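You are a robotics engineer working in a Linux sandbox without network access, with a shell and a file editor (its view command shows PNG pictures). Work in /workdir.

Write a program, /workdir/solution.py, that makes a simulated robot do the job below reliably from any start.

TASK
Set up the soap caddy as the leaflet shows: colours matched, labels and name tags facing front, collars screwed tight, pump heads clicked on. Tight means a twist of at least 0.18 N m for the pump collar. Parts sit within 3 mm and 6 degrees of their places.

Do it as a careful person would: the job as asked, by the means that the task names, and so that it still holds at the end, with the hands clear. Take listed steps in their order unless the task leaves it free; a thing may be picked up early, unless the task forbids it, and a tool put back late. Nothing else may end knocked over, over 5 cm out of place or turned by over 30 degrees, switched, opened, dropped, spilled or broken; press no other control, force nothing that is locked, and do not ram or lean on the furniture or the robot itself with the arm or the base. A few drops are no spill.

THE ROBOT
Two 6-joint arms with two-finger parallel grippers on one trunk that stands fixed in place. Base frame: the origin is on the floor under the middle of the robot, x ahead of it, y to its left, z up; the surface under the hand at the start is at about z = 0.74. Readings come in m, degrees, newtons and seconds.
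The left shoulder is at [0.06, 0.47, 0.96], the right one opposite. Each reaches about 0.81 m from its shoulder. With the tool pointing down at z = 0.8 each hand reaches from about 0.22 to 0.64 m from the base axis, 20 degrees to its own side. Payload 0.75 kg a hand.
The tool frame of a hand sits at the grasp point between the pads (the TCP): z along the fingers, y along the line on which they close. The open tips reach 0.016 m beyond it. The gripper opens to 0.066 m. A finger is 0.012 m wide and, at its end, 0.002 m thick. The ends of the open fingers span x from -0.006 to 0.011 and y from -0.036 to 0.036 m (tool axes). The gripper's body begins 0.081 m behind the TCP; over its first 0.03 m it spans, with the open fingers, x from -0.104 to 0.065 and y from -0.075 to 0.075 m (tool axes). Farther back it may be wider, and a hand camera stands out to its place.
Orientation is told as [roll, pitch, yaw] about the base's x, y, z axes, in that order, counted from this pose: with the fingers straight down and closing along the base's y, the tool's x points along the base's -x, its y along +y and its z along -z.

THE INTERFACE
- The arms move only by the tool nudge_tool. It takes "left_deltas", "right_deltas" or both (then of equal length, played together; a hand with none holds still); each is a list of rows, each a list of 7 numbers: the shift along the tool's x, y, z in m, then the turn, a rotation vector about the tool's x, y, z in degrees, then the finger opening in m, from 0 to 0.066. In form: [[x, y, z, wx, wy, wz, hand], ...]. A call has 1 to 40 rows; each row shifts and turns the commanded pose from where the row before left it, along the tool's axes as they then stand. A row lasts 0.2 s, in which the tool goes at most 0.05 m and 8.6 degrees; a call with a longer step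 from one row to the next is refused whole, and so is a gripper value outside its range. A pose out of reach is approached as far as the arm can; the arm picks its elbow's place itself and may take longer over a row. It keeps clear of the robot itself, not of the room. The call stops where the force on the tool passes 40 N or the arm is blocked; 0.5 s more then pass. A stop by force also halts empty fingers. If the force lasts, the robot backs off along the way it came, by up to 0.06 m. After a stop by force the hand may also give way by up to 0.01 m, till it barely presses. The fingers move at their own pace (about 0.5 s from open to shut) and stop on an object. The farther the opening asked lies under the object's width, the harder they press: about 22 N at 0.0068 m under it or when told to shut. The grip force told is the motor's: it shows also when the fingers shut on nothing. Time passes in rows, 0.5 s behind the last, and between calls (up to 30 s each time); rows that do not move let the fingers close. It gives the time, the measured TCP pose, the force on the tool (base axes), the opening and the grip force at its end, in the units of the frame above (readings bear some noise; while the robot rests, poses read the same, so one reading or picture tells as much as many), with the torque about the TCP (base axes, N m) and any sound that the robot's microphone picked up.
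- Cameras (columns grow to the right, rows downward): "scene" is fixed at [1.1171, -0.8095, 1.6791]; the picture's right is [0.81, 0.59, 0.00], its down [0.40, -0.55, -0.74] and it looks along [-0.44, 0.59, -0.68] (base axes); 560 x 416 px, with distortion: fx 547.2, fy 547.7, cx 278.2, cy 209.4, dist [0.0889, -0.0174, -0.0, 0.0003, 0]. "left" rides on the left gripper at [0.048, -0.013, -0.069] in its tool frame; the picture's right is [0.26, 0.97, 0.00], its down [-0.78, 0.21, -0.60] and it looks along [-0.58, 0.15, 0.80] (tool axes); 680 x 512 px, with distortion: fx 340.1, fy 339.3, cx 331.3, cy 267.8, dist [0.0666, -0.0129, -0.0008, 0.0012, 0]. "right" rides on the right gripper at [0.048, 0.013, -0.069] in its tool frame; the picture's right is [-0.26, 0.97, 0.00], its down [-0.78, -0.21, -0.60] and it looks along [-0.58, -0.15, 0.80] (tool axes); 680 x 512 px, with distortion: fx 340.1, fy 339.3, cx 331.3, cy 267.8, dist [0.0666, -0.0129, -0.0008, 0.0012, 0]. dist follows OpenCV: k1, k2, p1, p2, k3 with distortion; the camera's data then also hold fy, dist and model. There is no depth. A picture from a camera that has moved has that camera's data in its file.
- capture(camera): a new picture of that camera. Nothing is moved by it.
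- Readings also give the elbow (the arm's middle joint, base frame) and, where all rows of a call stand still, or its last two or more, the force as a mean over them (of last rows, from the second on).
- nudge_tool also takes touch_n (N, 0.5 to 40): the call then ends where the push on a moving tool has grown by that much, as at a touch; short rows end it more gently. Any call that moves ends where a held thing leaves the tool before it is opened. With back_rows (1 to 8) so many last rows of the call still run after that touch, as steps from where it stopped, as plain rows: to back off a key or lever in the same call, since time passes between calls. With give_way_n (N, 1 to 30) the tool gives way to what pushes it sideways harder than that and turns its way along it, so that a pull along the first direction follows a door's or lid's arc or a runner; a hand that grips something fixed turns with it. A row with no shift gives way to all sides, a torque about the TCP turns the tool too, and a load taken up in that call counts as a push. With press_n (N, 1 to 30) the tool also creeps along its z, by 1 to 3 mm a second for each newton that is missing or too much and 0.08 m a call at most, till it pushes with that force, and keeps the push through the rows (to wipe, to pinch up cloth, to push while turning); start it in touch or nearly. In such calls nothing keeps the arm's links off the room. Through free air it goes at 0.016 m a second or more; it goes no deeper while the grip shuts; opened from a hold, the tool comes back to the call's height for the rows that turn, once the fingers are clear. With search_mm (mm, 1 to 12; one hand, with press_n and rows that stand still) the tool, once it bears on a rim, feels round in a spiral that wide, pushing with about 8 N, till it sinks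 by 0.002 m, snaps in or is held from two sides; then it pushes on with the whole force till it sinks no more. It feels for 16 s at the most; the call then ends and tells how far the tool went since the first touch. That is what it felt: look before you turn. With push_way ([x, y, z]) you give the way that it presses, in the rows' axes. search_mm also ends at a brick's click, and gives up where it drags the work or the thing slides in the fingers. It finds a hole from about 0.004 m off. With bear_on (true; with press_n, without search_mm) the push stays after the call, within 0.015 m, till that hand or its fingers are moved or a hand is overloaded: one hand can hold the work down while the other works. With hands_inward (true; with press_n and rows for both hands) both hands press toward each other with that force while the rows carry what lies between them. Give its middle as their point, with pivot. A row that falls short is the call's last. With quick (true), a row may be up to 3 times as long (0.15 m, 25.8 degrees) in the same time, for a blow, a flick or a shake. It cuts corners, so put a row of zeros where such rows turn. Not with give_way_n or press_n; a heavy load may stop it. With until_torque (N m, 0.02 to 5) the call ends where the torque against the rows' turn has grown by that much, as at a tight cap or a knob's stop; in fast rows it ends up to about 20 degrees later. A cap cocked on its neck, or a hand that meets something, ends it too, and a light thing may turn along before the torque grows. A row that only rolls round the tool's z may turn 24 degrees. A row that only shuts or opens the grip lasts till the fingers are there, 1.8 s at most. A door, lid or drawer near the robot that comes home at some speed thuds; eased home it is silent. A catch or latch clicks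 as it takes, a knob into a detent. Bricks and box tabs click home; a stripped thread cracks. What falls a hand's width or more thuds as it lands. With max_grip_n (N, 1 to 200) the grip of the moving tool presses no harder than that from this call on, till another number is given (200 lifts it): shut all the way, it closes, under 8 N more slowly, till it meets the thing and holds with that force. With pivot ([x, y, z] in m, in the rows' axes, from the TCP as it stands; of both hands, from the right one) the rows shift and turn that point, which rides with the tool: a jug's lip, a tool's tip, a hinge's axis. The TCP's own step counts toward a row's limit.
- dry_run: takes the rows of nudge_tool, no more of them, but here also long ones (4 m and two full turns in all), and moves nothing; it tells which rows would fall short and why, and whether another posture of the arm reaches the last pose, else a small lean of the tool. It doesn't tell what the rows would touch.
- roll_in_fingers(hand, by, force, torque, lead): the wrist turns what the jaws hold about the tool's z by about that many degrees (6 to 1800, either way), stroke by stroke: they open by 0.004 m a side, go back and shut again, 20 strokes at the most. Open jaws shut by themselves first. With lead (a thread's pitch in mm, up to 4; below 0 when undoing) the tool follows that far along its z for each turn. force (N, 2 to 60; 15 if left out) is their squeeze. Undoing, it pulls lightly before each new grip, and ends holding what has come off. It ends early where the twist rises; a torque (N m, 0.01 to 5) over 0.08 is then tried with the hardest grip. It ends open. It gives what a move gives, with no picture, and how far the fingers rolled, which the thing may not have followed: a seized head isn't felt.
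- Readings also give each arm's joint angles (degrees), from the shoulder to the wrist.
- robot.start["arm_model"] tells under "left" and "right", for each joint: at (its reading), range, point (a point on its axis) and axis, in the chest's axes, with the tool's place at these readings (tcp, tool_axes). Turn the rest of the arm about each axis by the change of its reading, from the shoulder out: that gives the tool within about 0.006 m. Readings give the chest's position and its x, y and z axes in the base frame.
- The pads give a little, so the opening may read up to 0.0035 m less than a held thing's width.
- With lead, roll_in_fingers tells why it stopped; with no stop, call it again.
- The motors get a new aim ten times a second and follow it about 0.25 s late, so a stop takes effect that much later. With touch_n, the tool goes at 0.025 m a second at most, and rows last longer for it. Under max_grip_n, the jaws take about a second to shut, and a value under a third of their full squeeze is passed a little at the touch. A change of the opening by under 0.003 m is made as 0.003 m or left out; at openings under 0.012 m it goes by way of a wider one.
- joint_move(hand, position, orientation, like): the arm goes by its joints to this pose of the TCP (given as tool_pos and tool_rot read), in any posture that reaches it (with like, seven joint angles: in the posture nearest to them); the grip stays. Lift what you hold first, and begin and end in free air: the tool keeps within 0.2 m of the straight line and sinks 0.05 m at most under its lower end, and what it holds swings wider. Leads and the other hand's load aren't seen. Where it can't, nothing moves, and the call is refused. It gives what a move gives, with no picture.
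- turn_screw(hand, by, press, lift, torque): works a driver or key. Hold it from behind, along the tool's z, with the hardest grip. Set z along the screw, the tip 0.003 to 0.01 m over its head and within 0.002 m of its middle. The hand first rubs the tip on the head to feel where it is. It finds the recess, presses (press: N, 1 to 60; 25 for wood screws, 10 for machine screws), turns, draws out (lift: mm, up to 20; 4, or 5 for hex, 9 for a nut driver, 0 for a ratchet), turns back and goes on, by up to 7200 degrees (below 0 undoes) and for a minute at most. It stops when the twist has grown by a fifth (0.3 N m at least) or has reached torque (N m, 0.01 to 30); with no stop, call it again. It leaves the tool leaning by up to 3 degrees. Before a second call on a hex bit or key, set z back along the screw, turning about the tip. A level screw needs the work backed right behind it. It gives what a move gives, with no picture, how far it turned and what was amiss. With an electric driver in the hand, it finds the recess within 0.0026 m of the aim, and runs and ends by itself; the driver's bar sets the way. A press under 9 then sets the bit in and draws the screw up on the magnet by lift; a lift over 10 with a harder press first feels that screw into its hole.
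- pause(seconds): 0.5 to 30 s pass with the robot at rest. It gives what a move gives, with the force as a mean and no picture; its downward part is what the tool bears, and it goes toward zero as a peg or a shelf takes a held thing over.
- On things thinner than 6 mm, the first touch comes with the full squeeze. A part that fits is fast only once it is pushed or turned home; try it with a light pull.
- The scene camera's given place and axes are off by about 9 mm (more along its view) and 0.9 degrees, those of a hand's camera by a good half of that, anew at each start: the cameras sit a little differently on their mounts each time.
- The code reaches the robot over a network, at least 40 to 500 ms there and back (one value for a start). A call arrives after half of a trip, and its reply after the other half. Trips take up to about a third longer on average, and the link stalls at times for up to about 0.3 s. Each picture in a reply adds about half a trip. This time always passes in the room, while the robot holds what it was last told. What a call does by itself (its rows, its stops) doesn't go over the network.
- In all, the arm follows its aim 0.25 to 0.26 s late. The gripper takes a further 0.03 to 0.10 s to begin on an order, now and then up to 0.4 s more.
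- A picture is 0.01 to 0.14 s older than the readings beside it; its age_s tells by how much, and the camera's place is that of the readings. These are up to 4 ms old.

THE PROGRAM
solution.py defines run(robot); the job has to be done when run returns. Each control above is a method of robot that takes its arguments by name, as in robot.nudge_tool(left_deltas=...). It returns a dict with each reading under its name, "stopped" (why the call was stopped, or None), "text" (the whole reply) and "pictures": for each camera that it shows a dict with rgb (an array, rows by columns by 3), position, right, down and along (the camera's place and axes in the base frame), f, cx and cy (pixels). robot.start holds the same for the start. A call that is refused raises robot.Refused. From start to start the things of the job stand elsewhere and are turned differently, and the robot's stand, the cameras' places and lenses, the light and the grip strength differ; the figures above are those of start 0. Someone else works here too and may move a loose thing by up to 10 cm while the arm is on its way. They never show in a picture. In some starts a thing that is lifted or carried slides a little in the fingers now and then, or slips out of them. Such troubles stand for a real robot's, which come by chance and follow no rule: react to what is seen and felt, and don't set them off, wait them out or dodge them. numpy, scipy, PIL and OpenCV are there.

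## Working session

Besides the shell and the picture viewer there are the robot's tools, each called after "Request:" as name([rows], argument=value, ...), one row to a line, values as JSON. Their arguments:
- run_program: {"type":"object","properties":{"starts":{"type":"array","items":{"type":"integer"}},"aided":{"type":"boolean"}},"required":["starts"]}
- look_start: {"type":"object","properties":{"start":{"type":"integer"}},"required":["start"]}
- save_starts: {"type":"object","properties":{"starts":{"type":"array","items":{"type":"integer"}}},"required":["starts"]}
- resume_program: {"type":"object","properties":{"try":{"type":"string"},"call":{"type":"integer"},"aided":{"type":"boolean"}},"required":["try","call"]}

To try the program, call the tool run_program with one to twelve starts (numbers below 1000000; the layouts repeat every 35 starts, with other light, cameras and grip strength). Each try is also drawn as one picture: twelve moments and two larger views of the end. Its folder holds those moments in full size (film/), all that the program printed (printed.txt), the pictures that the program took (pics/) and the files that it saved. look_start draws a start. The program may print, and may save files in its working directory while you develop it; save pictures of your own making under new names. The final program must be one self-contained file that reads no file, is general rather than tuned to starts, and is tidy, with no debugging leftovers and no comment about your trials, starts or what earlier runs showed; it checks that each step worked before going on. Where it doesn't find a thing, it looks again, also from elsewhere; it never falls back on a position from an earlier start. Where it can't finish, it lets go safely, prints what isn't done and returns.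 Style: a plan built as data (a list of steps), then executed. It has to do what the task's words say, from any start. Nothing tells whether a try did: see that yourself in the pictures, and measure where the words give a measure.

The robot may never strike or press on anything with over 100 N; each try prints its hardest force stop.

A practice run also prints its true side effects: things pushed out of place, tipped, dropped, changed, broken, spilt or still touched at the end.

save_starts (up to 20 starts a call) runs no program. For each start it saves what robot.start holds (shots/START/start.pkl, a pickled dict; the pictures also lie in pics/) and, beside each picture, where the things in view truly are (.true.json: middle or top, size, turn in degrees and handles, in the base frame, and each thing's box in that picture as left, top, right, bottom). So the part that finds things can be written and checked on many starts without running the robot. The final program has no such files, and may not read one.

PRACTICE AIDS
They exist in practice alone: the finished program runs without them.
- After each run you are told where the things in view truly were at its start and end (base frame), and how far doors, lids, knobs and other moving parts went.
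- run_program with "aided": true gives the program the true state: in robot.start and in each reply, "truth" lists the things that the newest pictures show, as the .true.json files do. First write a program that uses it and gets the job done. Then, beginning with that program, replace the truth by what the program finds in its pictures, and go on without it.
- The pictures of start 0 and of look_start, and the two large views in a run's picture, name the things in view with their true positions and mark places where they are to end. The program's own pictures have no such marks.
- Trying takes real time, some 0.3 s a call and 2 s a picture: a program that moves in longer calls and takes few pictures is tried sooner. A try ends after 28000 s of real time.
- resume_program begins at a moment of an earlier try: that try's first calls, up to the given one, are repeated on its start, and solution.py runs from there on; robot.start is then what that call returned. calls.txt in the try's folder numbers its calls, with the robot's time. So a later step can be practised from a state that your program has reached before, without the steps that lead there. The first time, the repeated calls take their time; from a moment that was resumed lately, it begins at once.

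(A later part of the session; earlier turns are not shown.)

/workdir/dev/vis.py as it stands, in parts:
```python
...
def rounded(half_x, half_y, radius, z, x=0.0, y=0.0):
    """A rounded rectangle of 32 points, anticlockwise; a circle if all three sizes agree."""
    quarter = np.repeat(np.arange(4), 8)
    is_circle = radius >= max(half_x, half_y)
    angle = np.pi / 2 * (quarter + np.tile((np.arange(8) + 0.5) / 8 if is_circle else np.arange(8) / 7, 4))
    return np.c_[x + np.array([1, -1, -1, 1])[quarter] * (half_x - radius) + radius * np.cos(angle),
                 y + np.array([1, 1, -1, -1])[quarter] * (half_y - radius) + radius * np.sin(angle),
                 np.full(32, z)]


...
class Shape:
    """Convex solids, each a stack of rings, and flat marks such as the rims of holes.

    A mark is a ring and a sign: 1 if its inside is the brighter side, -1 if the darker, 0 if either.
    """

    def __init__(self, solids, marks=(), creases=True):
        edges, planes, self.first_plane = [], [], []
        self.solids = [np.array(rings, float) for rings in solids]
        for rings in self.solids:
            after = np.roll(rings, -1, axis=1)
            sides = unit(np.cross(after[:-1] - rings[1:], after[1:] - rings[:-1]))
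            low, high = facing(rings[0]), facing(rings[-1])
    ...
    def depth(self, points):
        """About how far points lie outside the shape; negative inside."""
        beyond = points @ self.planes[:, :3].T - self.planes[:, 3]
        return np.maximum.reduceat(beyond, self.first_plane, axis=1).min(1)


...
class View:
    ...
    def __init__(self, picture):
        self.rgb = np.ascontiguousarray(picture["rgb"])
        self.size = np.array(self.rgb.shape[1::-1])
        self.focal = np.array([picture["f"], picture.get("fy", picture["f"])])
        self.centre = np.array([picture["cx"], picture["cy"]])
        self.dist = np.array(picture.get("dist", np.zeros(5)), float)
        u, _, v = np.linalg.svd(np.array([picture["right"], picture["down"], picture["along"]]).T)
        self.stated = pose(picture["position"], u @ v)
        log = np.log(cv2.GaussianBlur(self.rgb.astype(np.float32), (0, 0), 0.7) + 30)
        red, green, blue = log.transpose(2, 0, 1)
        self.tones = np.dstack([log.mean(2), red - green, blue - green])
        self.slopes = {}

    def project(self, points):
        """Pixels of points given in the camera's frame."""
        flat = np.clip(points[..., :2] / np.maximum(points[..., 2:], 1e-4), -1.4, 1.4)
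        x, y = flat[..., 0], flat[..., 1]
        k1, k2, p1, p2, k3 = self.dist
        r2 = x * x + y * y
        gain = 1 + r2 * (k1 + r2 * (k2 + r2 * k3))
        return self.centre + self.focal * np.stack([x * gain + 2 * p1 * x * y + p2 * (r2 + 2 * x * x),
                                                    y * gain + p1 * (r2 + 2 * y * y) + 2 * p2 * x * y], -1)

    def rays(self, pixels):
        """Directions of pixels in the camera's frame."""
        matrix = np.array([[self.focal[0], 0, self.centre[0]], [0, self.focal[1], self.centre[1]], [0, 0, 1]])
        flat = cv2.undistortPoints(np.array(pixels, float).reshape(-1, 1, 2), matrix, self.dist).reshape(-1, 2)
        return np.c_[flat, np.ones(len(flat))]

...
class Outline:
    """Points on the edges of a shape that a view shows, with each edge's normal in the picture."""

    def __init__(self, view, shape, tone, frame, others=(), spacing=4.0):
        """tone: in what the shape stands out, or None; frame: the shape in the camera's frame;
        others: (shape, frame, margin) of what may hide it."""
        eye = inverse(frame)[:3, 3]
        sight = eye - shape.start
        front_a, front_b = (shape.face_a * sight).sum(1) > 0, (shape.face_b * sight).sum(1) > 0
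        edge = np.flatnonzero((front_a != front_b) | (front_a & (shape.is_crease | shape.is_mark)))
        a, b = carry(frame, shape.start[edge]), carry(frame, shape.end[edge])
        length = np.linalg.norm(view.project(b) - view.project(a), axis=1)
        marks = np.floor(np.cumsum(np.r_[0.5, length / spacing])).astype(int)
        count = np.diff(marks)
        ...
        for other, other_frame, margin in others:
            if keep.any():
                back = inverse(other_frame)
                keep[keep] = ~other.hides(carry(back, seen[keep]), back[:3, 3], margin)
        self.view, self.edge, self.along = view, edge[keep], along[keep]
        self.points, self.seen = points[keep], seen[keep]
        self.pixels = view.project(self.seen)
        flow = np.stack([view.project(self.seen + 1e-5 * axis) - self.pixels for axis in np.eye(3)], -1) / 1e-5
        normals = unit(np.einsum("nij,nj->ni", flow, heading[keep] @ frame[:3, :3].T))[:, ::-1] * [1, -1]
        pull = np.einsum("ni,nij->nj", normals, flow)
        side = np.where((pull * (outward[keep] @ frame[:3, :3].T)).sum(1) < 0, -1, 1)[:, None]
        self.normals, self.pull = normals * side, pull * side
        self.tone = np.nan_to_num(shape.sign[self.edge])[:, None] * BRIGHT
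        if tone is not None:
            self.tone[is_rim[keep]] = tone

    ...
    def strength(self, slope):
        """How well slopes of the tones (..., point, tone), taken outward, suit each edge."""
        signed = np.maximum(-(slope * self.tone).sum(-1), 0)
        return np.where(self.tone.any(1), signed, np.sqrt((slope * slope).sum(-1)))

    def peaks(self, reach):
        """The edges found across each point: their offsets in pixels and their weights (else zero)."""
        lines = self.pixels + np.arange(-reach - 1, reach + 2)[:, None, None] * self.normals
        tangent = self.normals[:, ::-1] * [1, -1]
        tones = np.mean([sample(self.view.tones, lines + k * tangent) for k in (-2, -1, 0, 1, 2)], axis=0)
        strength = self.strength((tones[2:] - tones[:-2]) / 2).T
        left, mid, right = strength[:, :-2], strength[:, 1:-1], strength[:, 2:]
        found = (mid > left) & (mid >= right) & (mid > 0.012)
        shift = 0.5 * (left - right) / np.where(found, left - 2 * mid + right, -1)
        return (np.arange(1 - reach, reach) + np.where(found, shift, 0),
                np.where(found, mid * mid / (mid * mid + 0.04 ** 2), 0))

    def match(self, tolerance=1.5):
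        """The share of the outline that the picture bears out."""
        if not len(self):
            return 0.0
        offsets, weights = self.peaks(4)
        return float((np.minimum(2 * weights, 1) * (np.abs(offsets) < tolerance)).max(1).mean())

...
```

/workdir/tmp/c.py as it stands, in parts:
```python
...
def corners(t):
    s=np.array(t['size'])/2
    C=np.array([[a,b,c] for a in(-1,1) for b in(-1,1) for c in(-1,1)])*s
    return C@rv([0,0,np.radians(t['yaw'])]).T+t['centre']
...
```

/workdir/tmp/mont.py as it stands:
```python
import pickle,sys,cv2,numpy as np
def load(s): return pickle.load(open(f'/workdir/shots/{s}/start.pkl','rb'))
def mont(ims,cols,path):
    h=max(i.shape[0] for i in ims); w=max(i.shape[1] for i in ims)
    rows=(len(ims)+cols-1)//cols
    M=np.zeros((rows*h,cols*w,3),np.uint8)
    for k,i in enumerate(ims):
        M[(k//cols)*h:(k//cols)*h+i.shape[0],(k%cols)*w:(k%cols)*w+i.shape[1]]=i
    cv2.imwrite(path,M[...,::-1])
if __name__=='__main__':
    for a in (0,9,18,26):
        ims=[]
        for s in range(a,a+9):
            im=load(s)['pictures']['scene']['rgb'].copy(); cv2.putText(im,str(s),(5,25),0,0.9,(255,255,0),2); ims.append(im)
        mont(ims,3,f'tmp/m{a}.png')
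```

```bash
cd /workdir && mkdir -p old && cp -r dev old/dev_m && cp tmp/lib.py tmp/pg.py tmp/pb.py old/ && rm dev/* && 
cat > dev/a_geo.py <<'E'
"""Sets up the soap caddy with two arms.

Lengths are in millimetres. The world's frame lies on the table between the two trays, with x toward
the caddy's front. Every picture is matched against models of the parts and of the fingers, and one
Kalman filter keeps the poses of the parts and the calibration of the arms.
"""
import itertools

import cv2
import numpy as np
from scipy.linalg import block_diag
from scipy.spatial.transform import Rotation

# ---------------------------------------------------------------------- poses

UP = np.array([0.0, 0.0, 1.0])


def spin(vector):
    return cv2.Rodrigues(np.asarray(vector, float))[0]


def spin_of(matrix):
    return Rotation.from_matrix(matrix).as_rotvec()


def about(axis, degrees):
    return spin(np.eye(3)["xyz".index(axis)] * np.radians(degrees))


def pose(place=(0, 0, 0), axes=np.eye(3)):
    result = np.eye(4)
    result[:3, :3], result[:3, 3] = axes, place
    return result


def upright(x, y, z, yaw=0.0):
    return pose((x, y, z), about("z", yaw))


def inverse(frame):
    return pose(-frame[:3, :3].T @ frame[:3, 3], frame[:3, :3].T)


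def carry(frame, points):
    return np.asarray(points) @ frame[:3, :3].T + frame[:3, 3]


def raised(frame, height):
    return pose(height * UP) @ frame


def yaw_of(frame):
    return np.degrees(np.arctan2(frame[1, 0], frame[0, 0]))


def tilt_of(frame):
    return np.degrees(np.arccos(np.clip(frame[2, 2], -1, 1)))


def size(vector):
    return float(np.linalg.norm(vector))


def unit(vectors):
    vectors = np.asarray(vectors, float)
    return vectors / np.maximum(np.linalg.norm(vectors, axis=-1, keepdims=True), 1e-12)


def shifted(frame, step):
    """The frame after a step: a shift, and a turn about its own origin."""
    return pose(frame[:3, 3] + step[:3], spin(step[3:]) @ frame[:3, :3])


def step_between(start, end):
    return np.r_[end[:3, 3] - start[:3, 3], spin_of(end[:3, :3] @ start[:3, :3].T)]


def lever(origin, point):
    """Turns a step about an origin into the same step about another point."""
    matrix = np.eye(6)
    matrix[:3, 3:] = np.cross(np.eye(3), point - origin).T
    return matrix


def spread(shift, turn):
    """The covariance of a step from its doubts in millimetres and in degrees."""
    return np.diag(np.r_[np.broadcast_to(shift, 3), np.radians(np.broadcast_to(turn, 3))] ** 2)


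# ---------------------------------------------------------------------- shapes

def rounded(half_x, half_y, radius, z, x=0.0, y=0.0):
    """A rounded rectangle of 32 points, anticlockwise; a circle if all three sizes agree."""
    quarter = np.repeat(np.arange(4), 8)
    is_circle = radius >= max(half_x, half_y)
    angle = np.pi / 2 * (quarter + np.tile((np.arange(8) + 0.5) / 8 if is_circle else np.arange(8) / 7, 4))
    return np.c_[x + np.array([1, -1, -1, 1])[quarter] * (half_x - radius) + radius * np.cos(angle),
                 y + np.array([1, 1, -1, -1])[quarter] * (half_y - radius) + radius * np.sin(angle),
                 np.full(32, z)]


def circle(radius, z):
    return rounded(radius, radius, radius, z)


def turned(*profile):
    return [circle(radius, z) for radius, z in profile]


def prism(corners, low, high):
    return [np.c_[corners, np.full(len(corners), z)] for z in (low, high)]


def box(x0, x1, y0, y1, z0, z1):
    return prism([(x1, y1), (x0, y1), (x0, y0), (x1, y0)], z0, z1)


def facing(ring):
    return unit(np.cross(ring - ring.mean(0), np.roll(ring, -1, axis=0) - ring.mean(0)).sum(0))


class Shape:
    """Convex solids, each a stack of rings, and flat marks such as the rims of holes.

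    A mark is a ring and a sign: 1 if its inside is the brighter side, -1 if it is the darker.
    """

    def __init__(self, solids, marks=(), creases=False):
        edges, planes, self.first_plane = [], [], []
        self.solids = [np.array(rings, float) for rings in solids]
        for rings in self.solids:
            after = np.roll(rings, -1, axis=1)
            sides = unit(np.cross(after[:-1] - rings[1:], after[1:] - rings[:-1]))
            low, high = facing(rings[0]), facing(rings[-1])
            faces = np.concatenate([np.broadcast_to(-low, (1,) + rings[0].shape), sides,
                                    np.broadcast_to(high, (1,) + rings[0].shape)])
            edges.append(np.stack([rings, after, faces[:-1], faces[1:]], -2).reshape(-1, 4, 3))
            edges.append(np.stack([rings[:-1], rings[1:], sides, np.roll(sides, 1, 1)], -2).reshape(-1, 4, 3))
            normals = np.unique(np.vstack([-low, sides.reshape(-1, 3), high]).round(6), axis=0)
            self.first_plane.append(sum(map(len, planes)))
            planes.append(np.c_[normals, (normals @ rings.reshape(-1, 3).T).max(1)])
        signs = [np.zeros(sum(map(len, edges)))]
        for ring, sign in marks:
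            face = np.broadcast_to(facing(ring), ring.shape)
            edges.append(np.stack([ring, np.roll(ring, -1, axis=0), face, face], -2))
            signs.append(np.full(len(ring), sign))
        self.start, self.end, self.face_a, self.face_b = np.concatenate(edges).transpose(1, 0, 2)
        self.sign = np.concatenate(signs)
        self.is_line = (self.sign != 0) | (creases & ((self.face_a * self.face_b).sum(1) < 0.5))
        self.planes = np.vstack(planes)
        self.middle = (self.start.min(0) + self.start.max(0)) / 2
        self.radius = np.linalg.norm(self.start - self.middle, axis=1).max()

    def hides(self, points, eye, grow):
        """Which points lie in or behind the grown shape, seen from the eye (all in its own frame)."""
        way = points - eye
        nearest = np.clip(way @ (self.middle - eye) / (way * way).sum(1), 0, 1)
        close = np.linalg.norm(eye + nearest[:, None] * way - self.middle, axis=1) < self.radius + 3
        hidden = np.zeros(len(points), bool)
        if close.any():
            gap = self.planes[:, 3] + grow - self.planes[:, :3] @ eye
            rate = way[close] @ self.planes[:, :3].T
            rate[np.abs(rate) < 1e-9] = 1e-9
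            when = gap / rate
            enter = np.maximum.reduceat(np.where(rate < 0, when, 0), self.first_plane, axis=1)
            leave = np.minimum.reduceat(np.where(rate > 0, when, 1), self.first_plane, axis=1)
            hidden[close] = (enter < leave).any(1)
        return hidden

    def distance(self, points):
        """About how far points lie outside the shape; negative inside."""
        beyond = points @ self.planes[:, :3].T - self.planes[:, 3]
        return np.maximum.reduceat(beyond, self.first_plane, axis=1).min(1)
E
cat > dev/b_pic.py <<'E'


# ---------------------------------------------------------------------- pictures

BRIGHT = np.array([1.0, 0.0, 0.0])


class View:
    """A picture and its lens, prepared for measuring edges."""

    def __init__(self, picture):
        self.rgb = np.ascontiguousarray(picture["rgb"])
        self.size = np.array(self.rgb.shape[1::-1])
        self.focal = np.array([picture["f"], picture.get("fy", picture["f"])])
        self.centre = np.array([picture["cx"], picture["cy"]])
        self.dist = np.array(picture.get("dist", np.zeros(5)), float)
        u, _, v = np.linalg.svd(np.array([picture["right"], picture["down"], picture["along"]]).T)
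        self.stated = pose(1000 * np.array(picture["position"]), u @ v)
        log = np.log(cv2.GaussianBlur(self.rgb.astype(np.float32), (0, 0), 0.7) + 30)
        red, green, blue = log.transpose(2, 0, 1)
        self.tones = np.dstack([(red + green + blue) / 3, red - green, blue - green])
        self.slopes = {}

    def project(self, points):
        """Pixels of points given in the camera's frame."""
        flat = np.clip(points[..., :2] / np.maximum(points[..., 2:], 0.1), -1.4, 1.4)
        x, y = flat[..., 0], flat[..., 1]
        k1, k2, p1, p2, k3 = self.dist
        r2 = x * x + y * y
        gain = 1 + r2 * (k1 + r2 * (k2 + r2 * k3))
        return self.centre + self.focal * np.stack([x * gain + 2 * p1 * x * y + p2 * (r2 + 2 * x * x),
                                                    y * gain + p1 * (r2 + 2 * y * y) + 2 * p2 * x * y], -1)

    def rays(self, pixels):
        """Directions of pixels in the camera's frame."""
        matrix = np.array([[self.focal[0], 0, self.centre[0]], [0, self.focal[1], self.centre[1]], [0, 0, 1]])
        flat = cv2.undistortPoints(np.array(pixels, float).reshape(-1, 1, 2), matrix, self.dist).reshape(-1, 2)
        return np.c_[flat, np.ones(len(flat))]

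    def shows(self, pixels, border=3):
        return ((pixels > border) & (pixels < self.size - 1 - border)).all(-1)

    def slope(self, blur):
        """Gradients of the three tones along columns and rows, at a scale."""
        if blur not in self.slopes:
            soft = cv2.GaussianBlur(self.tones, (0, 0), blur)
            self.slopes[blur] = [cv2.Sobel(soft, cv2.CV_32F, *order) * blur / 8 for order in ((1, 0), (0, 1))]
        return self.slopes[blur]


def sample(image, pixels):
    flat = pixels.reshape(-1, pixels.shape[-2], 2).astype(np.float32)
    return cv2.remap(image, flat[..., 0], flat[..., 1], cv2.INTER_LINEAR,
                     borderMode=cv2.BORDER_REPLICATE).reshape(pixels.shape[:-1] + (3,))


class Outline:
    """Points on the edges of a shape that a view shows, with each edge's normal in the picture."""

    def __init__(self, view, shape, tone, frame, screens=(), spacing=4.0):
        """tone: in what the shape stands out, or None; frame: the shape in the camera's frame;
        screens: (shape, frame, margin) of what may hide it."""
        eye = inverse(frame)[:3, 3]
        sight = eye - shape.start
        front_a, front_b = (shape.face_a * sight).sum(1) > 0, (shape.face_b * sight).sum(1) > 0
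        edge = np.flatnonzero((front_a != front_b) | (front_a & shape.is_line))
        ends = [view.project(carry(frame, corners[edge])) for corners in (shape.start, shape.end)]
        marks = np.floor(np.cumsum(np.r_[0.5, np.linalg.norm(ends[1] - ends[0], axis=1) / spacing])).astype(int)
        count = np.diff(marks)
        pick = np.repeat(np.arange(len(edge)), count)
        along = (np.arange(len(pick)) - marks[pick] + 0.5) / np.maximum(count[pick], 1)
        edge = edge[pick]
        run = (shape.end - shape.start)[edge]
        points = shape.start[edge] + along[:, None] * run
        seen = carry(frame, points)
        keep = (seen[:, 2] > 15) & view.shows(view.project(seen))
        keep[keep] = ~shape.hides(points[keep], eye, -0.2)
        is_rim = (front_a != front_b)[edge]
        outward = unit(np.cross(run, points - eye))
        bulge = np.where(shape.sign[edge, None] != 0, np.cross(run, shape.face_a[edge]),
                         (shape.face_a + shape.face_b)[edge])
        outward *= np.where((outward * bulge).sum(1) < 0, -1, 1)[:, None]
        rim = keep & is_rim
        keep[rim] = ~shape.hides(eye + 3 * (points + 0.5 * outward - eye)[rim], eye, 0.0)
        for screen, screen_frame, margin in screens:
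            if keep.any():
                back = inverse(screen_frame)
                keep[keep] = ~screen.hides(carry(back, seen[keep]), back[:3, 3], margin)
        self.view, self.seen, self.origin = view, seen[keep], frame[:3, 3]
        self.pixels = view.project(self.seen)
        flow = np.stack([view.project(self.seen + 0.01 * axis) - self.pixels for axis in np.eye(3)], -1) / 0.01
        normals = unit(np.einsum("nij,nj->ni", flow, run[keep] @ frame[:3, :3].T))[:, ::-1] * [1, -1]
        gain = np.einsum("ni,nij,nj->n", normals, flow, outward[keep] @ frame[:3, :3].T)
        self.normals = normals * np.where(gain < 0, -1, 1)[:, None]
        self.flow = np.concatenate([flow, np.cross((self.seen - self.origin)[:, None], flow)], -1)
        self.pull = np.einsum("ni,nij->nj", self.normals, self.flow)
        self.tone = shape.sign[edge[keep], None] * BRIGHT
        if tone is not None:
            self.tone[is_rim[keep]] = tone

    def __len__(self):
        return len(self.seen)

    def strength(self, slope):
        """How well slopes of the tones (..., point, tone), taken outward, suit each edge."""
        signed = np.maximum(-(slope * self.tone).sum(-1), 0)
        return np.where(self.tone.any(1), signed, np.sqrt((slope * slope).sum(-1)))

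    def peaks(self, reach):
        """The edges found across each point: their offsets in pixels and their weights (else zero)."""
        lines = self.pixels + np.arange(-reach - 1, reach + 2)[:, None, None] * self.normals
        tangent = self.normals[:, ::-1] * [1, -1]
        tones = np.mean([sample(self.view.tones, lines + k * tangent) for k in (-2, -1, 0, 1, 2)], axis=0)
        strength = self.strength((tones[2:] - tones[:-2]) / 2).T
        left, mid, right = strength[:, :-2], strength[:, 1:-1], strength[:, 2:]
        found = (mid > left) & (mid >= right) & (mid > 0.012)
        shift = 0.5 * (left - right) / np.where(found, left - 2 * mid + right, -1)
        return (np.arange(1 - reach, reach) + np.where(found, shift, 0),
                np.where(found, mid * mid / (mid * mid + 0.04 ** 2), 0))

    def match(self, tolerance=1.5):
        """The share of the outline that the picture bears out."""
        if not len(self):
            return 0.0
        offsets, weights = self.peaks(4)
        return float((np.minimum(2 * weights, 1) * (np.abs(offsets) < tolerance)).max(1).mean())

    def scores(self, pixels, blur):
        """How many of the outline's points lie on edges, for each of several sets of pixels."""
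        across, down = (sample(image, pixels) for image in self.view.slope(blur))
        strength = self.strength(across * self.normals[:, :1] + down * self.normals[:, 1:])
        return (strength / (strength + 0.06) * self.view.shows(pixels)).sum(-1)
E
cat > dev/c_belief.py <<'E'


# ---------------------------------------------------------------------- what is known, and how well

class Belief:
    """The bodies whose poses are estimated, and the joint covariance of their errors."""

    def __init__(self):
        self.bodies, self.doubt = [], np.zeros((0, 0))

    def add(self, body, doubt):
        body.span = slice(len(self.doubt), len(self.doubt) + len(doubt))
        self.bodies.append(body)
        self.doubt = block_diag(self.doubt, doubt)

    def keep(self):
        return self.doubt.copy(), [(body, body.parent, body.local) for body in self.bodies]

    def restore(self, kept):
        self.doubt = kept[0].copy()
        for body, parent, local in kept[1]:
            body.parent, body.local = parent, local

    def correct(self, step):
        for body in self.bodies:
            if step[body.span].any():
                body.correct(step[body.span])

    def rewrite(self, span, rows, noise):
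        """Make a part of the errors a linear mix of all of them, plus fresh noise."""
        cross = rows @ self.doubt
        self.doubt[span], self.doubt[:, span] = cross, cross.T
        self.doubt[span, span] = cross @ rows.T + noise

    def measure(self, rows, misses, noise):
        """Take in measurements that are linear in the errors."""
        cross = self.doubt @ rows.T
        gain = np.linalg.solve(rows @ cross + noise, cross.T).T
        self.correct(gain @ misses)
        self.doubt -= gain @ cross.T
        self.doubt = (self.doubt + self.doubt.T) / 2


class Body:
    """Something with an estimated pose in the frame of its parent, or of the world if it has none."""

    def __init__(self, belief, parent, local, doubt, shape=None, tone=None):
        self.belief, self.parent, self.local, self.shape, self.tone = belief, parent, local, shape, tone
        belief.add(self, doubt)

    @property
    def frame(self):
        return self.parent.frame @ self.local if self.parent else self.local

    def correct(self, step):
        self.local = shifted(self.local, step)

    def own_rows(self):
        return np.eye(6)

    def rows(self, point):
        """How the belief's errors shift a point of this body, and turn the body, in the world's axes."""
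        rows = self.parent.rows(point) if self.parent else np.zeros((6, len(self.belief.doubt)))
        axes = np.kron(np.eye(2), self.parent.frame[:3, :3]) if self.parent else np.eye(6)
        rows[:, self.span] += lever(self.frame[:3, 3], point) @ axes @ self.own_rows()
        return rows

    def rows_against(self, other, point=None):
        """The same for the motion against another body or the world, in that body's axes."""
        point = self.frame[:3, 3] if point is None else point
        if other is None:
            return self.rows(point)
        return np.kron(np.eye(2), other.frame[:3, :3].T) @ (self.rows(point) - other.rows(point))

    def attach(self, parent):
        """Let the body ride on another from now on, where it is."""
        self.belief.rewrite(self.span, self.rows_against(parent), 0.0)
        self.parent, self.local = parent, inverse(parent.frame) @ self.frame if parent else self.frame

    def put(self, parent, local, doubt):
        """Forget what was known of the body and start again."""
        self.parent, self.local = parent, local
        self.belief.rewrite(self.span, np.zeros((6, len(self.belief.doubt))), doubt)

    def loosen(self, doubt, centre=None):
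        """The body may have moved about a point of its own: the doubt is in its parent's axes."""
        arm = np.eye(6) if centre is None else lever(carry(self.local, centre), self.local[:3, 3])
        self.belief.doubt[self.span, self.span] += arm @ doubt @ arm.T

    def rides_on(self, other):
        return self.parent is not None and (self.parent is other or self.parent.rides_on(other))


class Shot:
    """A view, the body of its camera, and the bodies that may hide others in it."""

    def __init__(self, view, camera, screens=()):
        self.view, self.camera, self.screens = view, camera, list(screens)

    def may_show(self, body):
        middle = carry(inverse(self.camera.frame) @ body.frame, body.shape.middle)
        half_view = self.view.size / 2 / self.view.focal
        return (np.abs(middle[:2]) - 1.1 * half_view * middle[2] < 1.5 * body.shape.radius).all()

    def outline(self, body, frame=None, spacing=4.0):
        back = inverse(self.camera.frame)
        screens = [(other.shape, back @ other.frame, margin) for other, margin in self.screens if other is not body]
        return Outline(self.view, body.shape, body.tone, back @ (body.frame if frame is None else frame),
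                       screens, spacing)

    def outlines(self, bodies, spacing):
        """The outlines that show, and how the belief's errors move their bodies before the camera."""
        found = [(self.outline(body, spacing=spacing), body) for body in bodies]
        return [(outline, body.rows_against(self.camera)) for outline, body in found if len(outline) >= 4]


def pixel_modes(belief, outlines):
    """The ways in which the belief lets outlines move, largest first: their sizes in pixels, and for one
    standard deviation of each the shifts of the pixels and the step of the belief."""
    rows = np.vstack([moves for _, moves in outlines])
    cross = belief.doubt @ rows.T
    values, vectors = np.linalg.eigh(rows @ cross)
    values, vectors = values[values > 1e-10], vectors[:, values > 1e-10]
    root = vectors * np.sqrt(values)
    shifts = [outline.flow @ root[6 * k:6 * k + 6] for k, (outline, _) in enumerate(outlines)]
    flat = np.vstack(shifts).reshape(-1, len(values))
    powers, modes = np.linalg.eigh(2 * flat.T @ flat / len(flat))
    modes = modes[:, ::-1]
    return (np.sqrt(np.abs(powers[::-1])), [shift @ modes for shift in shifts],
            cross @ (vectors / np.sqrt(values)) @ modes)


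def search(belief, shot, bodies):
    """The step of the belief that best lays the bodies' outlines on the picture, from a coarse grid."""
    outlines = shot.outlines(bodies, 9.0 if len(bodies) > 1 else 5.0)
    if not outlines:
        return np.zeros(len(belief.doubt))
    sizes, shifts, steps = pixel_modes(belief, outlines)
    sizes = sizes[:3][sizes[:3] > 1.5]
    if not len(sizes):
        return np.zeros(len(belief.doubt))
    pitch = max(3.0, (np.prod(6 * sizes) / 5000) ** (1 / len(sizes)))
    axes = [np.arange(-int(3 * s / pitch), int(3 * s / pitch) + 1) * pitch / s for s in sizes]
    grid = np.stack(np.meshgrid(*axes), -1).reshape(-1, len(sizes))
    grid = grid[(grid ** 2).sum(1) < 11]
    score = sum(outline.scores(outline.pixels + np.einsum("nim,gm->gni", shift[..., :len(sizes)], grid),
                               2.0 if pitch < 5 else 3.0) for (outline, _), shift in zip(outlines, shifts))
    return steps[:, :len(sizes)] @ grid[(score * (1 - 0.015 * (grid ** 2).sum(1))).argmax()]


def adjust(belief, shot, bodies, widths, start=None):
    """Correct the belief till the bodies' outlines lie on the picture's edges.

    widths: how far off an edge may be, in pixels, round by round; start: a first step to begin from.
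    """
    moved = np.zeros(len(belief.doubt)) if start is None else start
    belief.correct(moved)
    for width in widths:
        outlines = shot.outlines(bodies, 4.0 if width < 3 else 7.0)
        if not outlines:
            return
        peaks = [outline.peaks(int(2.5 * width + 2)) for outline, _ in outlines]
        rows = np.vstack([moves for _, moves in outlines])
        cross = belief.doubt @ rows.T
        prior, so_far = rows @ cross, rows @ moved
        step = np.zeros(len(rows))
        for _ in range(5):
            normals, pulls = [], []
            for (outline, _), (offsets, weights), own in zip(outlines, peaks, step.reshape(-1, 6)):
                miss = offsets - (outline.pull @ own)[:, None]
                share = weights * np.exp(-0.5 * (miss / width) ** 2)
                share /= (share.sum(1, keepdims=True) + 0.15) * 3 * width ** 2
                normals.append(outline.pull.T @ (outline.pull * share.sum(1)[:, None]))
                pulls.append(outline.pull.T @ (share * offsets).sum(1))
            normal = block_diag(*normals)
            force = np.linalg.solve(np.eye(len(rows)) + normal @ prior, np.concatenate(pulls) + normal @ so_far)
            step = prior @ force - so_far
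        belief.correct(cross @ force - moved)
        moved = cross @ force
    belief.doubt -= cross @ np.linalg.solve(2 * np.eye(len(rows)) + normal @ prior, normal @ cross.T)
    belief.doubt = (belief.doubt + belief.doubt.T) / 2
E
cat > dev/d_kin.py <<'E'


# ---------------------------------------------------------------------- the arms' geometry

SIGN = {"right": 1, "left": -1}
UPPER_ARM, FOREARM, HAND = 305.94, 300.0, 199.7
ELBOW_BEND = np.radians(78.69)
JOINT_AXIS = (2, 1, 1, 0, 1, 0)
TOOL_DOWN = np.diag([-1.0, 1.0, -1.0])
TOOL_IN_LINK = pose((HAND, 0, 0), about("y", 90))


def chain(joints):
    """The frames of the six links and of the tool, from the shoulder."""
    angles = joints + np.array([0, -ELBOW_BEND, ELBOW_BEND - np.pi / 2, 0, 0, 0])
    frame, frames = np.eye(4), []
    for angle, axis, length in zip(angles, JOINT_AXIS, (0, 0, UPPER_ARM, FOREARM, 0, 0)):
        frame = frame @ pose((length, 0, 0), spin(np.eye(3)[axis] * angle))
        frames.append(frame)
    return frames + [frame @ TOOL_IN_LINK]


def jacobian(frames):
    """How the joints shift the tool (rows 0-2) and turn it (rows 3-5)."""
    axes = np.array([frame[:3, axis] for frame, axis in zip(frames, JOINT_AXIS)])
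    return np.c_[np.cross(axes, frames[6][:3, 3] - np.array([frame[:3, 3] for frame in frames[:6]])), axes].T


def joints_for(tools):
    """The joint angles for tool poses (from the shoulder), and the distances to the wrist that they ask for."""
    wrist = tools[..., :3, 3] - HAND * tools[..., :3, 2]
    span = np.linalg.norm(wrist, axis=-1)
    reach = np.clip(span, 100, UPPER_ARM + FOREARM - 1e-3)
    waist, slope = np.arctan2(wrist[..., 1], wrist[..., 0]), np.arcsin(wrist[..., 2] / span)
    upper = slope + np.arccos((UPPER_ARM ** 2 + reach ** 2 - FOREARM ** 2) / (2 * UPPER_ARM * reach))
    lower = slope - np.arccos((FOREARM ** 2 + reach ** 2 - UPPER_ARM ** 2) / (2 * FOREARM * reach))
    along = np.stack([np.cos(waist) * np.cos(lower), np.sin(waist) * np.cos(lower), np.sin(lower)], -1)
    across = np.stack([-np.sin(waist), np.cos(waist), 0 * waist], -1)
    hand = np.stack([along, across, np.cross(along, across)], -2) @ tools[..., :3, :3] @ TOOL_IN_LINK[:3, :3].T
    shoulder = ELBOW_BEND - upper
    return np.stack([waist, shoulder, np.pi / 2 - shoulder - lower, np.arctan2(hand[..., 1, 0], -hand[..., 2, 0]),
                     np.arccos(np.clip(hand[..., 0, 0], -1, 1)), np.arctan2(hand[..., 0, 1], hand[..., 0, 2])],
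                    -1), span


def leaning(tilt, azimuth, camera_up):
    """Tool axes with the wrist tilted away from the vertical, toward an azimuth (degrees)."""
    return about("z", azimuth - 180) @ about("y", -tilt) @ TOOL_DOWN @ about("z", 180 if camera_up else 0)


def shoulder_of(side):
    return pose((60, -470 * SIGN[side], 960))


def read_tool(side, reply):
    turn = Rotation.from_euler("xyz", reply[side + "_tool_rot"], degrees=True).as_matrix()
    return pose(1000 * np.array(reply[side + "_tool_pos"]), turn @ TOOL_DOWN)


def read_joints(side, reply):
    """Joint angles from a reply, sharpened by its finer reading of the tool's pose."""
    sign = SIGN[side]
    joints = np.radians(np.array(reply[side + "_joint angles"])[[0, 1, 3, 4, 5, 6]] * [sign, 1, 1, sign, 1, sign])
    frames = chain(joints)
    miss = step_between(frames[6], inverse(shoulder_of(side)) @ read_tool(side, reply))
    weight = np.repeat([0.012, 1.0], 3)
    rows = np.vstack([jacobian(frames) * weight[:, None], np.eye(6)])
    return joints + np.linalg.lstsq(rows, np.r_[miss * weight, np.zeros(6)], rcond=None)[0]


class Linkage(Body):
    """An arm's end in its shoulder's frame. What is estimated are the errors of the joints' readings:
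    a constant, a sine and a cosine of the angle, and a slack that changes as the joint moves."""

    SLACK = np.radians([0.03, 0.04, 0.06, 0.2, 0.25, 0.1])

    def __init__(self, belief, shoulder, joints):
        sigmas = np.r_[np.radians([1, 1, 1, 2.5, 2.5, 2.5] + [0.3] * 12), self.SLACK]
        self.joints, self.errors, self.belief, self.parent = joints, np.zeros(24), belief, shoulder
        self.update()
        belief.add(self, np.diag(sigmas ** 2))

    @staticmethod
    def terms(joints):
        return np.stack([np.ones_like(joints), np.sin(joints), np.cos(joints), np.ones_like(joints)], -2)

    def true_joints(self, joints):
        return joints + (self.terms(joints) * self.errors.reshape(4, 6)).sum(-2)

    def update(self):
        self.frames = chain(self.true_joints(self.joints))
        self.local = self.frames[6]

    def correct(self, step):
        self.errors = self.errors + step
        self.update()

    def own_rows(self):
        return (jacobian(self.frames)[:, None] * self.terms(self.joints)).reshape(6, 24)

    def moved_to(self, joints):
        memory = np.exp(-np.degrees(np.abs(joints - self.joints)) / 3 - 0.05)
        span = slice(self.span.stop - 6, self.span.stop)
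        rows = np.zeros((6, len(self.belief.doubt)))
        rows[:, span] = np.diag(memory)
        self.belief.rewrite(span, rows, np.diag((1 - memory ** 2) * self.SLACK ** 2))
        self.joints, self.errors = joints, self.errors * np.r_[np.ones(18), memory]
        self.update()


# ---------------------------------------------------------------------- the gripper and its camera

OPEN = 66.0
FINGERTIP = np.array([3.5, 0.0, 15.8])
BLADE = ((-60, 7.1, 33.6, -27.8, 24.1), (15.8, 0, 2.3, -1.4, 8.36))
KNUCKLE = ((-66, 7.9, 31, 0, 26), (-46, 5.8, 27, 0, 26), (-38, 5, 25, 0, 22.5), (-32, 4.4, 22, 0, 17))


def fingers(opening, pieces=(BLADE, KNUCKLE)):
    """Both fingers in the tool's frame. A piece lists sections: z, inner and outer y, low and high x."""
    return Shape([[[(x, way * (opening / 2 + y), z)
                    for x, y in [(high, outer), (0.8 * low, outer), (low, inner), (high, inner)][::way]]
                   for z, inner, outer, low, high in piece] for piece in pieces for way in (1, -1)])


def fit_mount(view, stated, opening):
    """Where a hand's camera truly sits in the tool's frame, from the open fingers that it sees."""
    belief = Belief()
    blades = Body(belief, None, np.eye(4), spread(0, 0), fingers(opening, [BLADE]), -BRIGHT)
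    knuckles = Body(belief, None, np.eye(4), spread(0, 0), fingers(opening, [KNUCKLE]))
    camera = Body(belief, None, stated, spread(4, 0.35))
    shot = Shot(view, camera, [(knuckles, 3.0)])
    outline = shot.outline(blades, spacing=9.0)
    shifts = np.stack(np.meshgrid(*[np.arange(-12.0, 13)] * 3), -1).reshape(-1, 3)
    score = outline.scores(view.project(outline.seen - shifts[:, None]), 3.0) * (1 - 6e-4 * (shifts ** 2).sum(1))
    start = np.zeros(len(belief.doubt))
    start[camera.span][:3] = stated[:3, :3] @ shifts[score.argmax()]
    adjust(belief, shot, [blades], (8, 6, 4, 3, 2, 1.5, 1), start)
    return camera.frame, shot.outline(blades).match()
E
cat > dev/e_parts.py <<'E'


# ---------------------------------------------------------------------- the kit

COLOURS = ("teal", "orange", "purple")
TONES = {"teal": unit([0, -1, 0.1]), "orange": unit([0, 0.8, -0.6]), "purple": unit([0, 0.3, 0.95])}
WARM = unit([0, 0.75, -0.65])
PITCH, POCKET_X, SLOT_X, CADDY_TOP = 72.0, -10.0, 35.1, 32.7
TRAY_FLOOR, BOTTLE_TOP = 4.0, 119.0


def kit_shapes():
    block = box(-45.2, 45.2, -112.2, 112.2, 0, CADDY_TOP)
    holes = [ring for y in (-PITCH, 0, PITCH) for ring in (
        rounded(25.4, 25.4, 6.1, CADDY_TOP, POCKET_X, y),
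        box(SLOT_X - 2.2, SLOT_X + 2.2, y - 22.3, y + 22.3, 0, CADDY_TOP)[1])]
    label = np.array([(25, 16.8, 92.3), (25, -16.8, 92.3), (25, -16.8, 44.8), (25, 16.8, 44.8)])
    nozzle = [circle(radius, x)[:, [2, 0, 1]] + [0, 0, z] for radius, x, z in ((5.3, 8, 16.9), (3.05, 39.5, 14.2))]
    prong = np.array([(5.3, 10.9), (-8.4, 10.9), (-11.3, 9.8), (-7.3, 7.15), (6.5, 7.15)])
    corner = np.array([(11.6, 6), (5.3, 10.9), (6.5, 7.15)])
    sheet = [np.array([(x, 210.3, z), (x - 2, 210.3, z), (x - 2, -210.3, z), (x, -210.3, z)])
             for x, z in ((-99.5, 4.4), (-251.3, 265.1))]
    return {
        "caddy": Shape([block], [(block[1], 1)] + [(ring, -1) for ring in holes]),
        "tray": Shape([[rounded(150, 135, 11.8, 0), rounded(150, 135, 11.8, 9.8)]]),
        "rack": Shape([box(-17.1, 17.1, -112.2, 112.2, 114.4, 118.4)], creases=True),
        "leaflet": Shape([sheet]),
        "bottle": Shape([[rounded(25, 25, 9.5, 0), rounded(25, 25, 9.5, 97.9), circle(13, 105)],
                         turned((11.7, 103), (11.7, BOTTLE_TOP))], [(circle(9.6, BOTTLE_TOP), -1), (label, 1)]),
        "tag": Shape([box(-2.1, 2.1, -22, 22, 0, 36)], creases=True),
        "pump": Shape([turned((12.1, 111.5), (12.1, 113.1)), turned((6.6, 113.1), (6.6, 128.5)),
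                       turned((3.9, 128.5), (3.9, 142), (3.1, 143)), turned((2, 70), (8, 83.4), (8, 111.5)),
                       turned((2, 0), (2, 70))], [(circle(3.1, 143), 1), (circle(12.1, 113.1), 1)]),
        "collar": Shape([turned((15.8, 0), (15.8, 14.8), (15.1, 16))], [(circle(6.5, 16), -1), (circle(15.1, 16), 1)]),
        "head": Shape([turned((11.8, 0), (11.8, 16)), turned((13, 16), (13, 18.9), (11, 21)), nozzle]),
        "clip": Shape([prism(piece[::way] * [1, way], 0, 12) for piece in (prong, corner) for way in (1, -1)]
                      + [prism([(11.6, 6), (6.5, 7.15), (6.5, -7.15), (11.6, -6)], 0, 12),
                         box(10.6, 24.7, -3.6, 3.6, 0, 12)]),
    }


SHAPES = kit_shapes()
E
cat > tmp/lib.py <<'E'
import sys,pickle,json,time,glob
sys.path.insert(0,'/workdir/tmp')
from mont import mont,load
for f in sorted(glob.glob('/workdir/dev/[a-w]_*.py')): exec(compile(open(f).read(),f,'exec'))
np.set_printoptions(precision=3,suppress=True,linewidth=200)
D=np.degrees
def draw(view,outs,k=1,col=(255,0,0),im=None):
    if im is None: im=cv2.resize(view.rgb,None,fx=k,fy=k,interpolation=cv2.INTER_CUBIC)
    for o in outs:
        for p in o.pixels: cv2.circle(im,tuple(((p+.5)*k*8-4).astype(int)),7,col,-1,cv2.LINE_AA,3)
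    return im
def mm(x): return np.r_[x[:3],D(x[3:])]
E
cd tmp && cat > t2.py <<'E'
from lib import *
for s in range(0,35,5):
    d=load(s); r=[]
    for side in('left','right'):
        v=View(d['pictures'][side]); st=inverse(read_tool(side,d))@v.stated; t=time.time()
        m,q=fit_mount(v,st,1000*d[side+'_gripper_width']); r+=[mm(step_between(st,m)).round(1),round(q,2)]
        j=read_joints(side,d); assert np.allclose(joints_for(chain(j)[6])[0],j)
    print(s,*r,round(time.time()-t,2))
Q=pickle.load(open('/workdir/runs/007_start7/qlog.pkl','rb'))+pickle.load(open('/workdir/runs/006_start7/qlog.pkl','rb'))
print(Q[0][4]['text'])
for side in('right','left'):
  R=[];last=None
  for tag,s,c,q,rep in Q:
    if s!=side: continue
    if last is not None and not rep['stopped']:
        fr=chain(q); pts=[(carry(fr[1],[150,0,0]),.8),(carry(fr[2],[200,0,0]),.7),(carry(fr[5],[80,0,0]),1.0)]
        t=np.zeros(6); J=jacobian(fr)
        for (p,m),k in zip(pts,(2,3,6)): t[:k]+=((lever(fr[6][:3,3],p)@J)[:3,:k].T@[0,0,-9.8e-3*m])
        R.append(np.r_[D(q-last),D(q-c),t])
    last=q
  R=np.array(R)
  for j in range(6):
    for sg in(1,-1):
        k=R[:,j]*sg>.4; y=R[k,6+j]; t=R[k,12+j]; ok=np.abs(y-np.median(y))<.7; y=y[ok]; t=t[ok]
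        A=np.c_[np.ones(len(y)),t]; x=np.linalg.lstsq(A,y,rcond=1e-4)[0]; print(side,j,sg,len(y),'mean',y.mean().round(2),y.std().round(2),'fit',x.round(3),(y-A@x).std().round(2),'tau',t.mean().round(2),t.std().round(2))
E
python3 t2.py
```

```text
0 [ 1.1 -1.6 -2.6  0.1 -0.1 -0.2] 0.98 [-3.2  3.2 -2.6 -0.1 -0.4 -0.3] 0.98 0.35
5 [ 2.5 -2.6  3.2 -0.1 -0.  -0.2] 0.92 [-3.9 -0.4  8.7  0.  -0.2 -0.2] 0.9 0.36
10 [-3.4  1.3  4.8  0.3  0.3 -0.1] 0.99 [-3.6  1.1  2.8  0.1 -0.3  0.2] 0.86 0.35
15 [-0.3  2.1  1.   0.  -0.1 -0.3] 0.92 [-0.3  3.  -2.  -0.3 -0.2  0.2] 0.96 0.35
20 [-3.1 -1.2  9.4 -0.   0.   0.3] 0.97 [ 0.7  4.7  5.7  0.1 -0.1 -0.4] 0.96 0.35
25 [ 4.7 -2.4 -1.3  0.2  0.1 -0.2] 0.99 [ 3.6 -0.7  0.1 -0.   0.1  0.1] 0.93 0.43
30 [-3.8 -2.5  1.5  0.  -0.2 -0.3] 0.98 [-5.1 -6.   5.9  0.1 -0.3  0.6] 0.92 0.36
time: 4.1
left_tool_pos: [0.47, 0.2644, 1.0635]
left_tool_rot: [0.4, 0.9, 0.0]
left_ft_force: [-4.4, 2.0, -2.1]
left_moment: [-0.04, -0.13, -0.01]
left_gripper_width: 0.0659
left_finger_force: 0.0
left_joint angles: [26.6, 21.7, 0.0, 59.5, 0.1, 100.0, 26.6]
left_elbow: [0.2079, 0.3959, 1.2169]
right_tool_pos: [0.4703, -0.2786, 1.0079]
right_tool_rot: [-0.4, 0.6, 0.0]
right_ft_force: [0.1, 0.2, 0.6]
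right_moment: [-0.06, 0.11, 0.0]
right_gripper_width: 0.0659
right_finger_force: 0.1
right_joint angles: [25.1, 19.4, 0.0, 73.6, -0.1, 87.8, 25.0]
right_elbow: [0.201, -0.4041, 1.2232]
right joints allow a turn about the tool's z of: [150.0, -200.0]
chest position: [-0.0, 0.0, 0.96]
chest axes: [[1.0, 0.0, 0.0], [0.0, 1.0, 0.0], [0.0, 0.0, 1.0]]
right 0 1 28 mean -0.09 0.15 fit [-0.085  0.   ] 0.15 tau 0.0 0.0
right 0 -1 19 mean 0.08 0.14 fit [0.079 0.   ] 0.14 tau 0.0 0.0
right 1 1 27 mean 0.36 0.2 fit [-0.336  0.078] 0.18 tau 8.93 1.01
right 1 -1 28 mean 1.75 0.31 fit [0.458 0.161] 0.26 tau 8.04 1.07
right 2 1 45 mean 0.19 0.3 fit [-1.521  0.409] 0.27 tau 4.19 0.3
right 2 -1 29 mean 0.83 0.3 fit [ 3.489 -0.604] 0.27 tau 4.39 0.21
right 3 1 37 mean -0.11 0.25 fit [-0.222  0.965] 0.22 tau 0.12 0.14
right 3 -1 40 mean 0.11 0.22 fit [ 0.125 -0.082] 0.22 tau 0.15 0.1
right 4 1 32 mean -0.13 0.3 fit [-0.376  1.255] 0.25 tau 0.2 0.13
right 4 -1 48 mean 0.11 0.26 fit [0.112 0.006] 0.26 tau 0.21 0.15
right 5 1 40 mean -0.12 0.28 fit [-0.118 -0.   ] 0.28 tau 0.0 0.0
right 5 -1 34 mean 0.11 0.23 fit [0.111 0.   ] 0.23 tau 0.0 0.0
left 0 1 16 mean -0.07 0.08 fit [-0.069  0.   ] 0.08 tau 0.0 0.0
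left 0 -1 16 mean 0.04 0.11 fit [0.042 0.   ] 0.11 tau 0.0 0.0
left 1 1 13 mean 0.41 0.19 fit [-0.739  0.127] 0.16 tau 9.06 0.85
left 1 -1 16 mean 1.93 0.23 fit [0.58  0.165] 0.19 tau 8.15 0.84
left 2 1 20 mean 0.0 0.25 fit [-2.173  0.513] 0.22 tau 4.23 0.24
left 2 -1 18 mean 0.78 0.29 fit [ 0.848 -0.016] 0.29 tau 4.35 0.15
left 3 1 15 mean -0.16 0.21 fit [0.027 1.014] 0.19 tau -0.18 0.1
left 3 -1 20 mean 0.06 0.23 fit [ 0.046 -0.116] 0.23 tau -0.13 0.1
left 4 1 21 mean -0.1 0.29 fit [-0.123  0.148] 0.29 tau 0.15 0.11
left 4 -1 21 mean 0.33 0.25 fit [ 0.338 -0.068] 0.25 tau 0.18 0.1
left 5 1 24 mean -0.08 0.26 fit [-0.075  0.   ] 0.26 tau -0.0 0.0
left 5 -1 24 mean 0.13 0.27 fit [ 0.132 -0.   ] 0.27 tau -0.0 0.0
```

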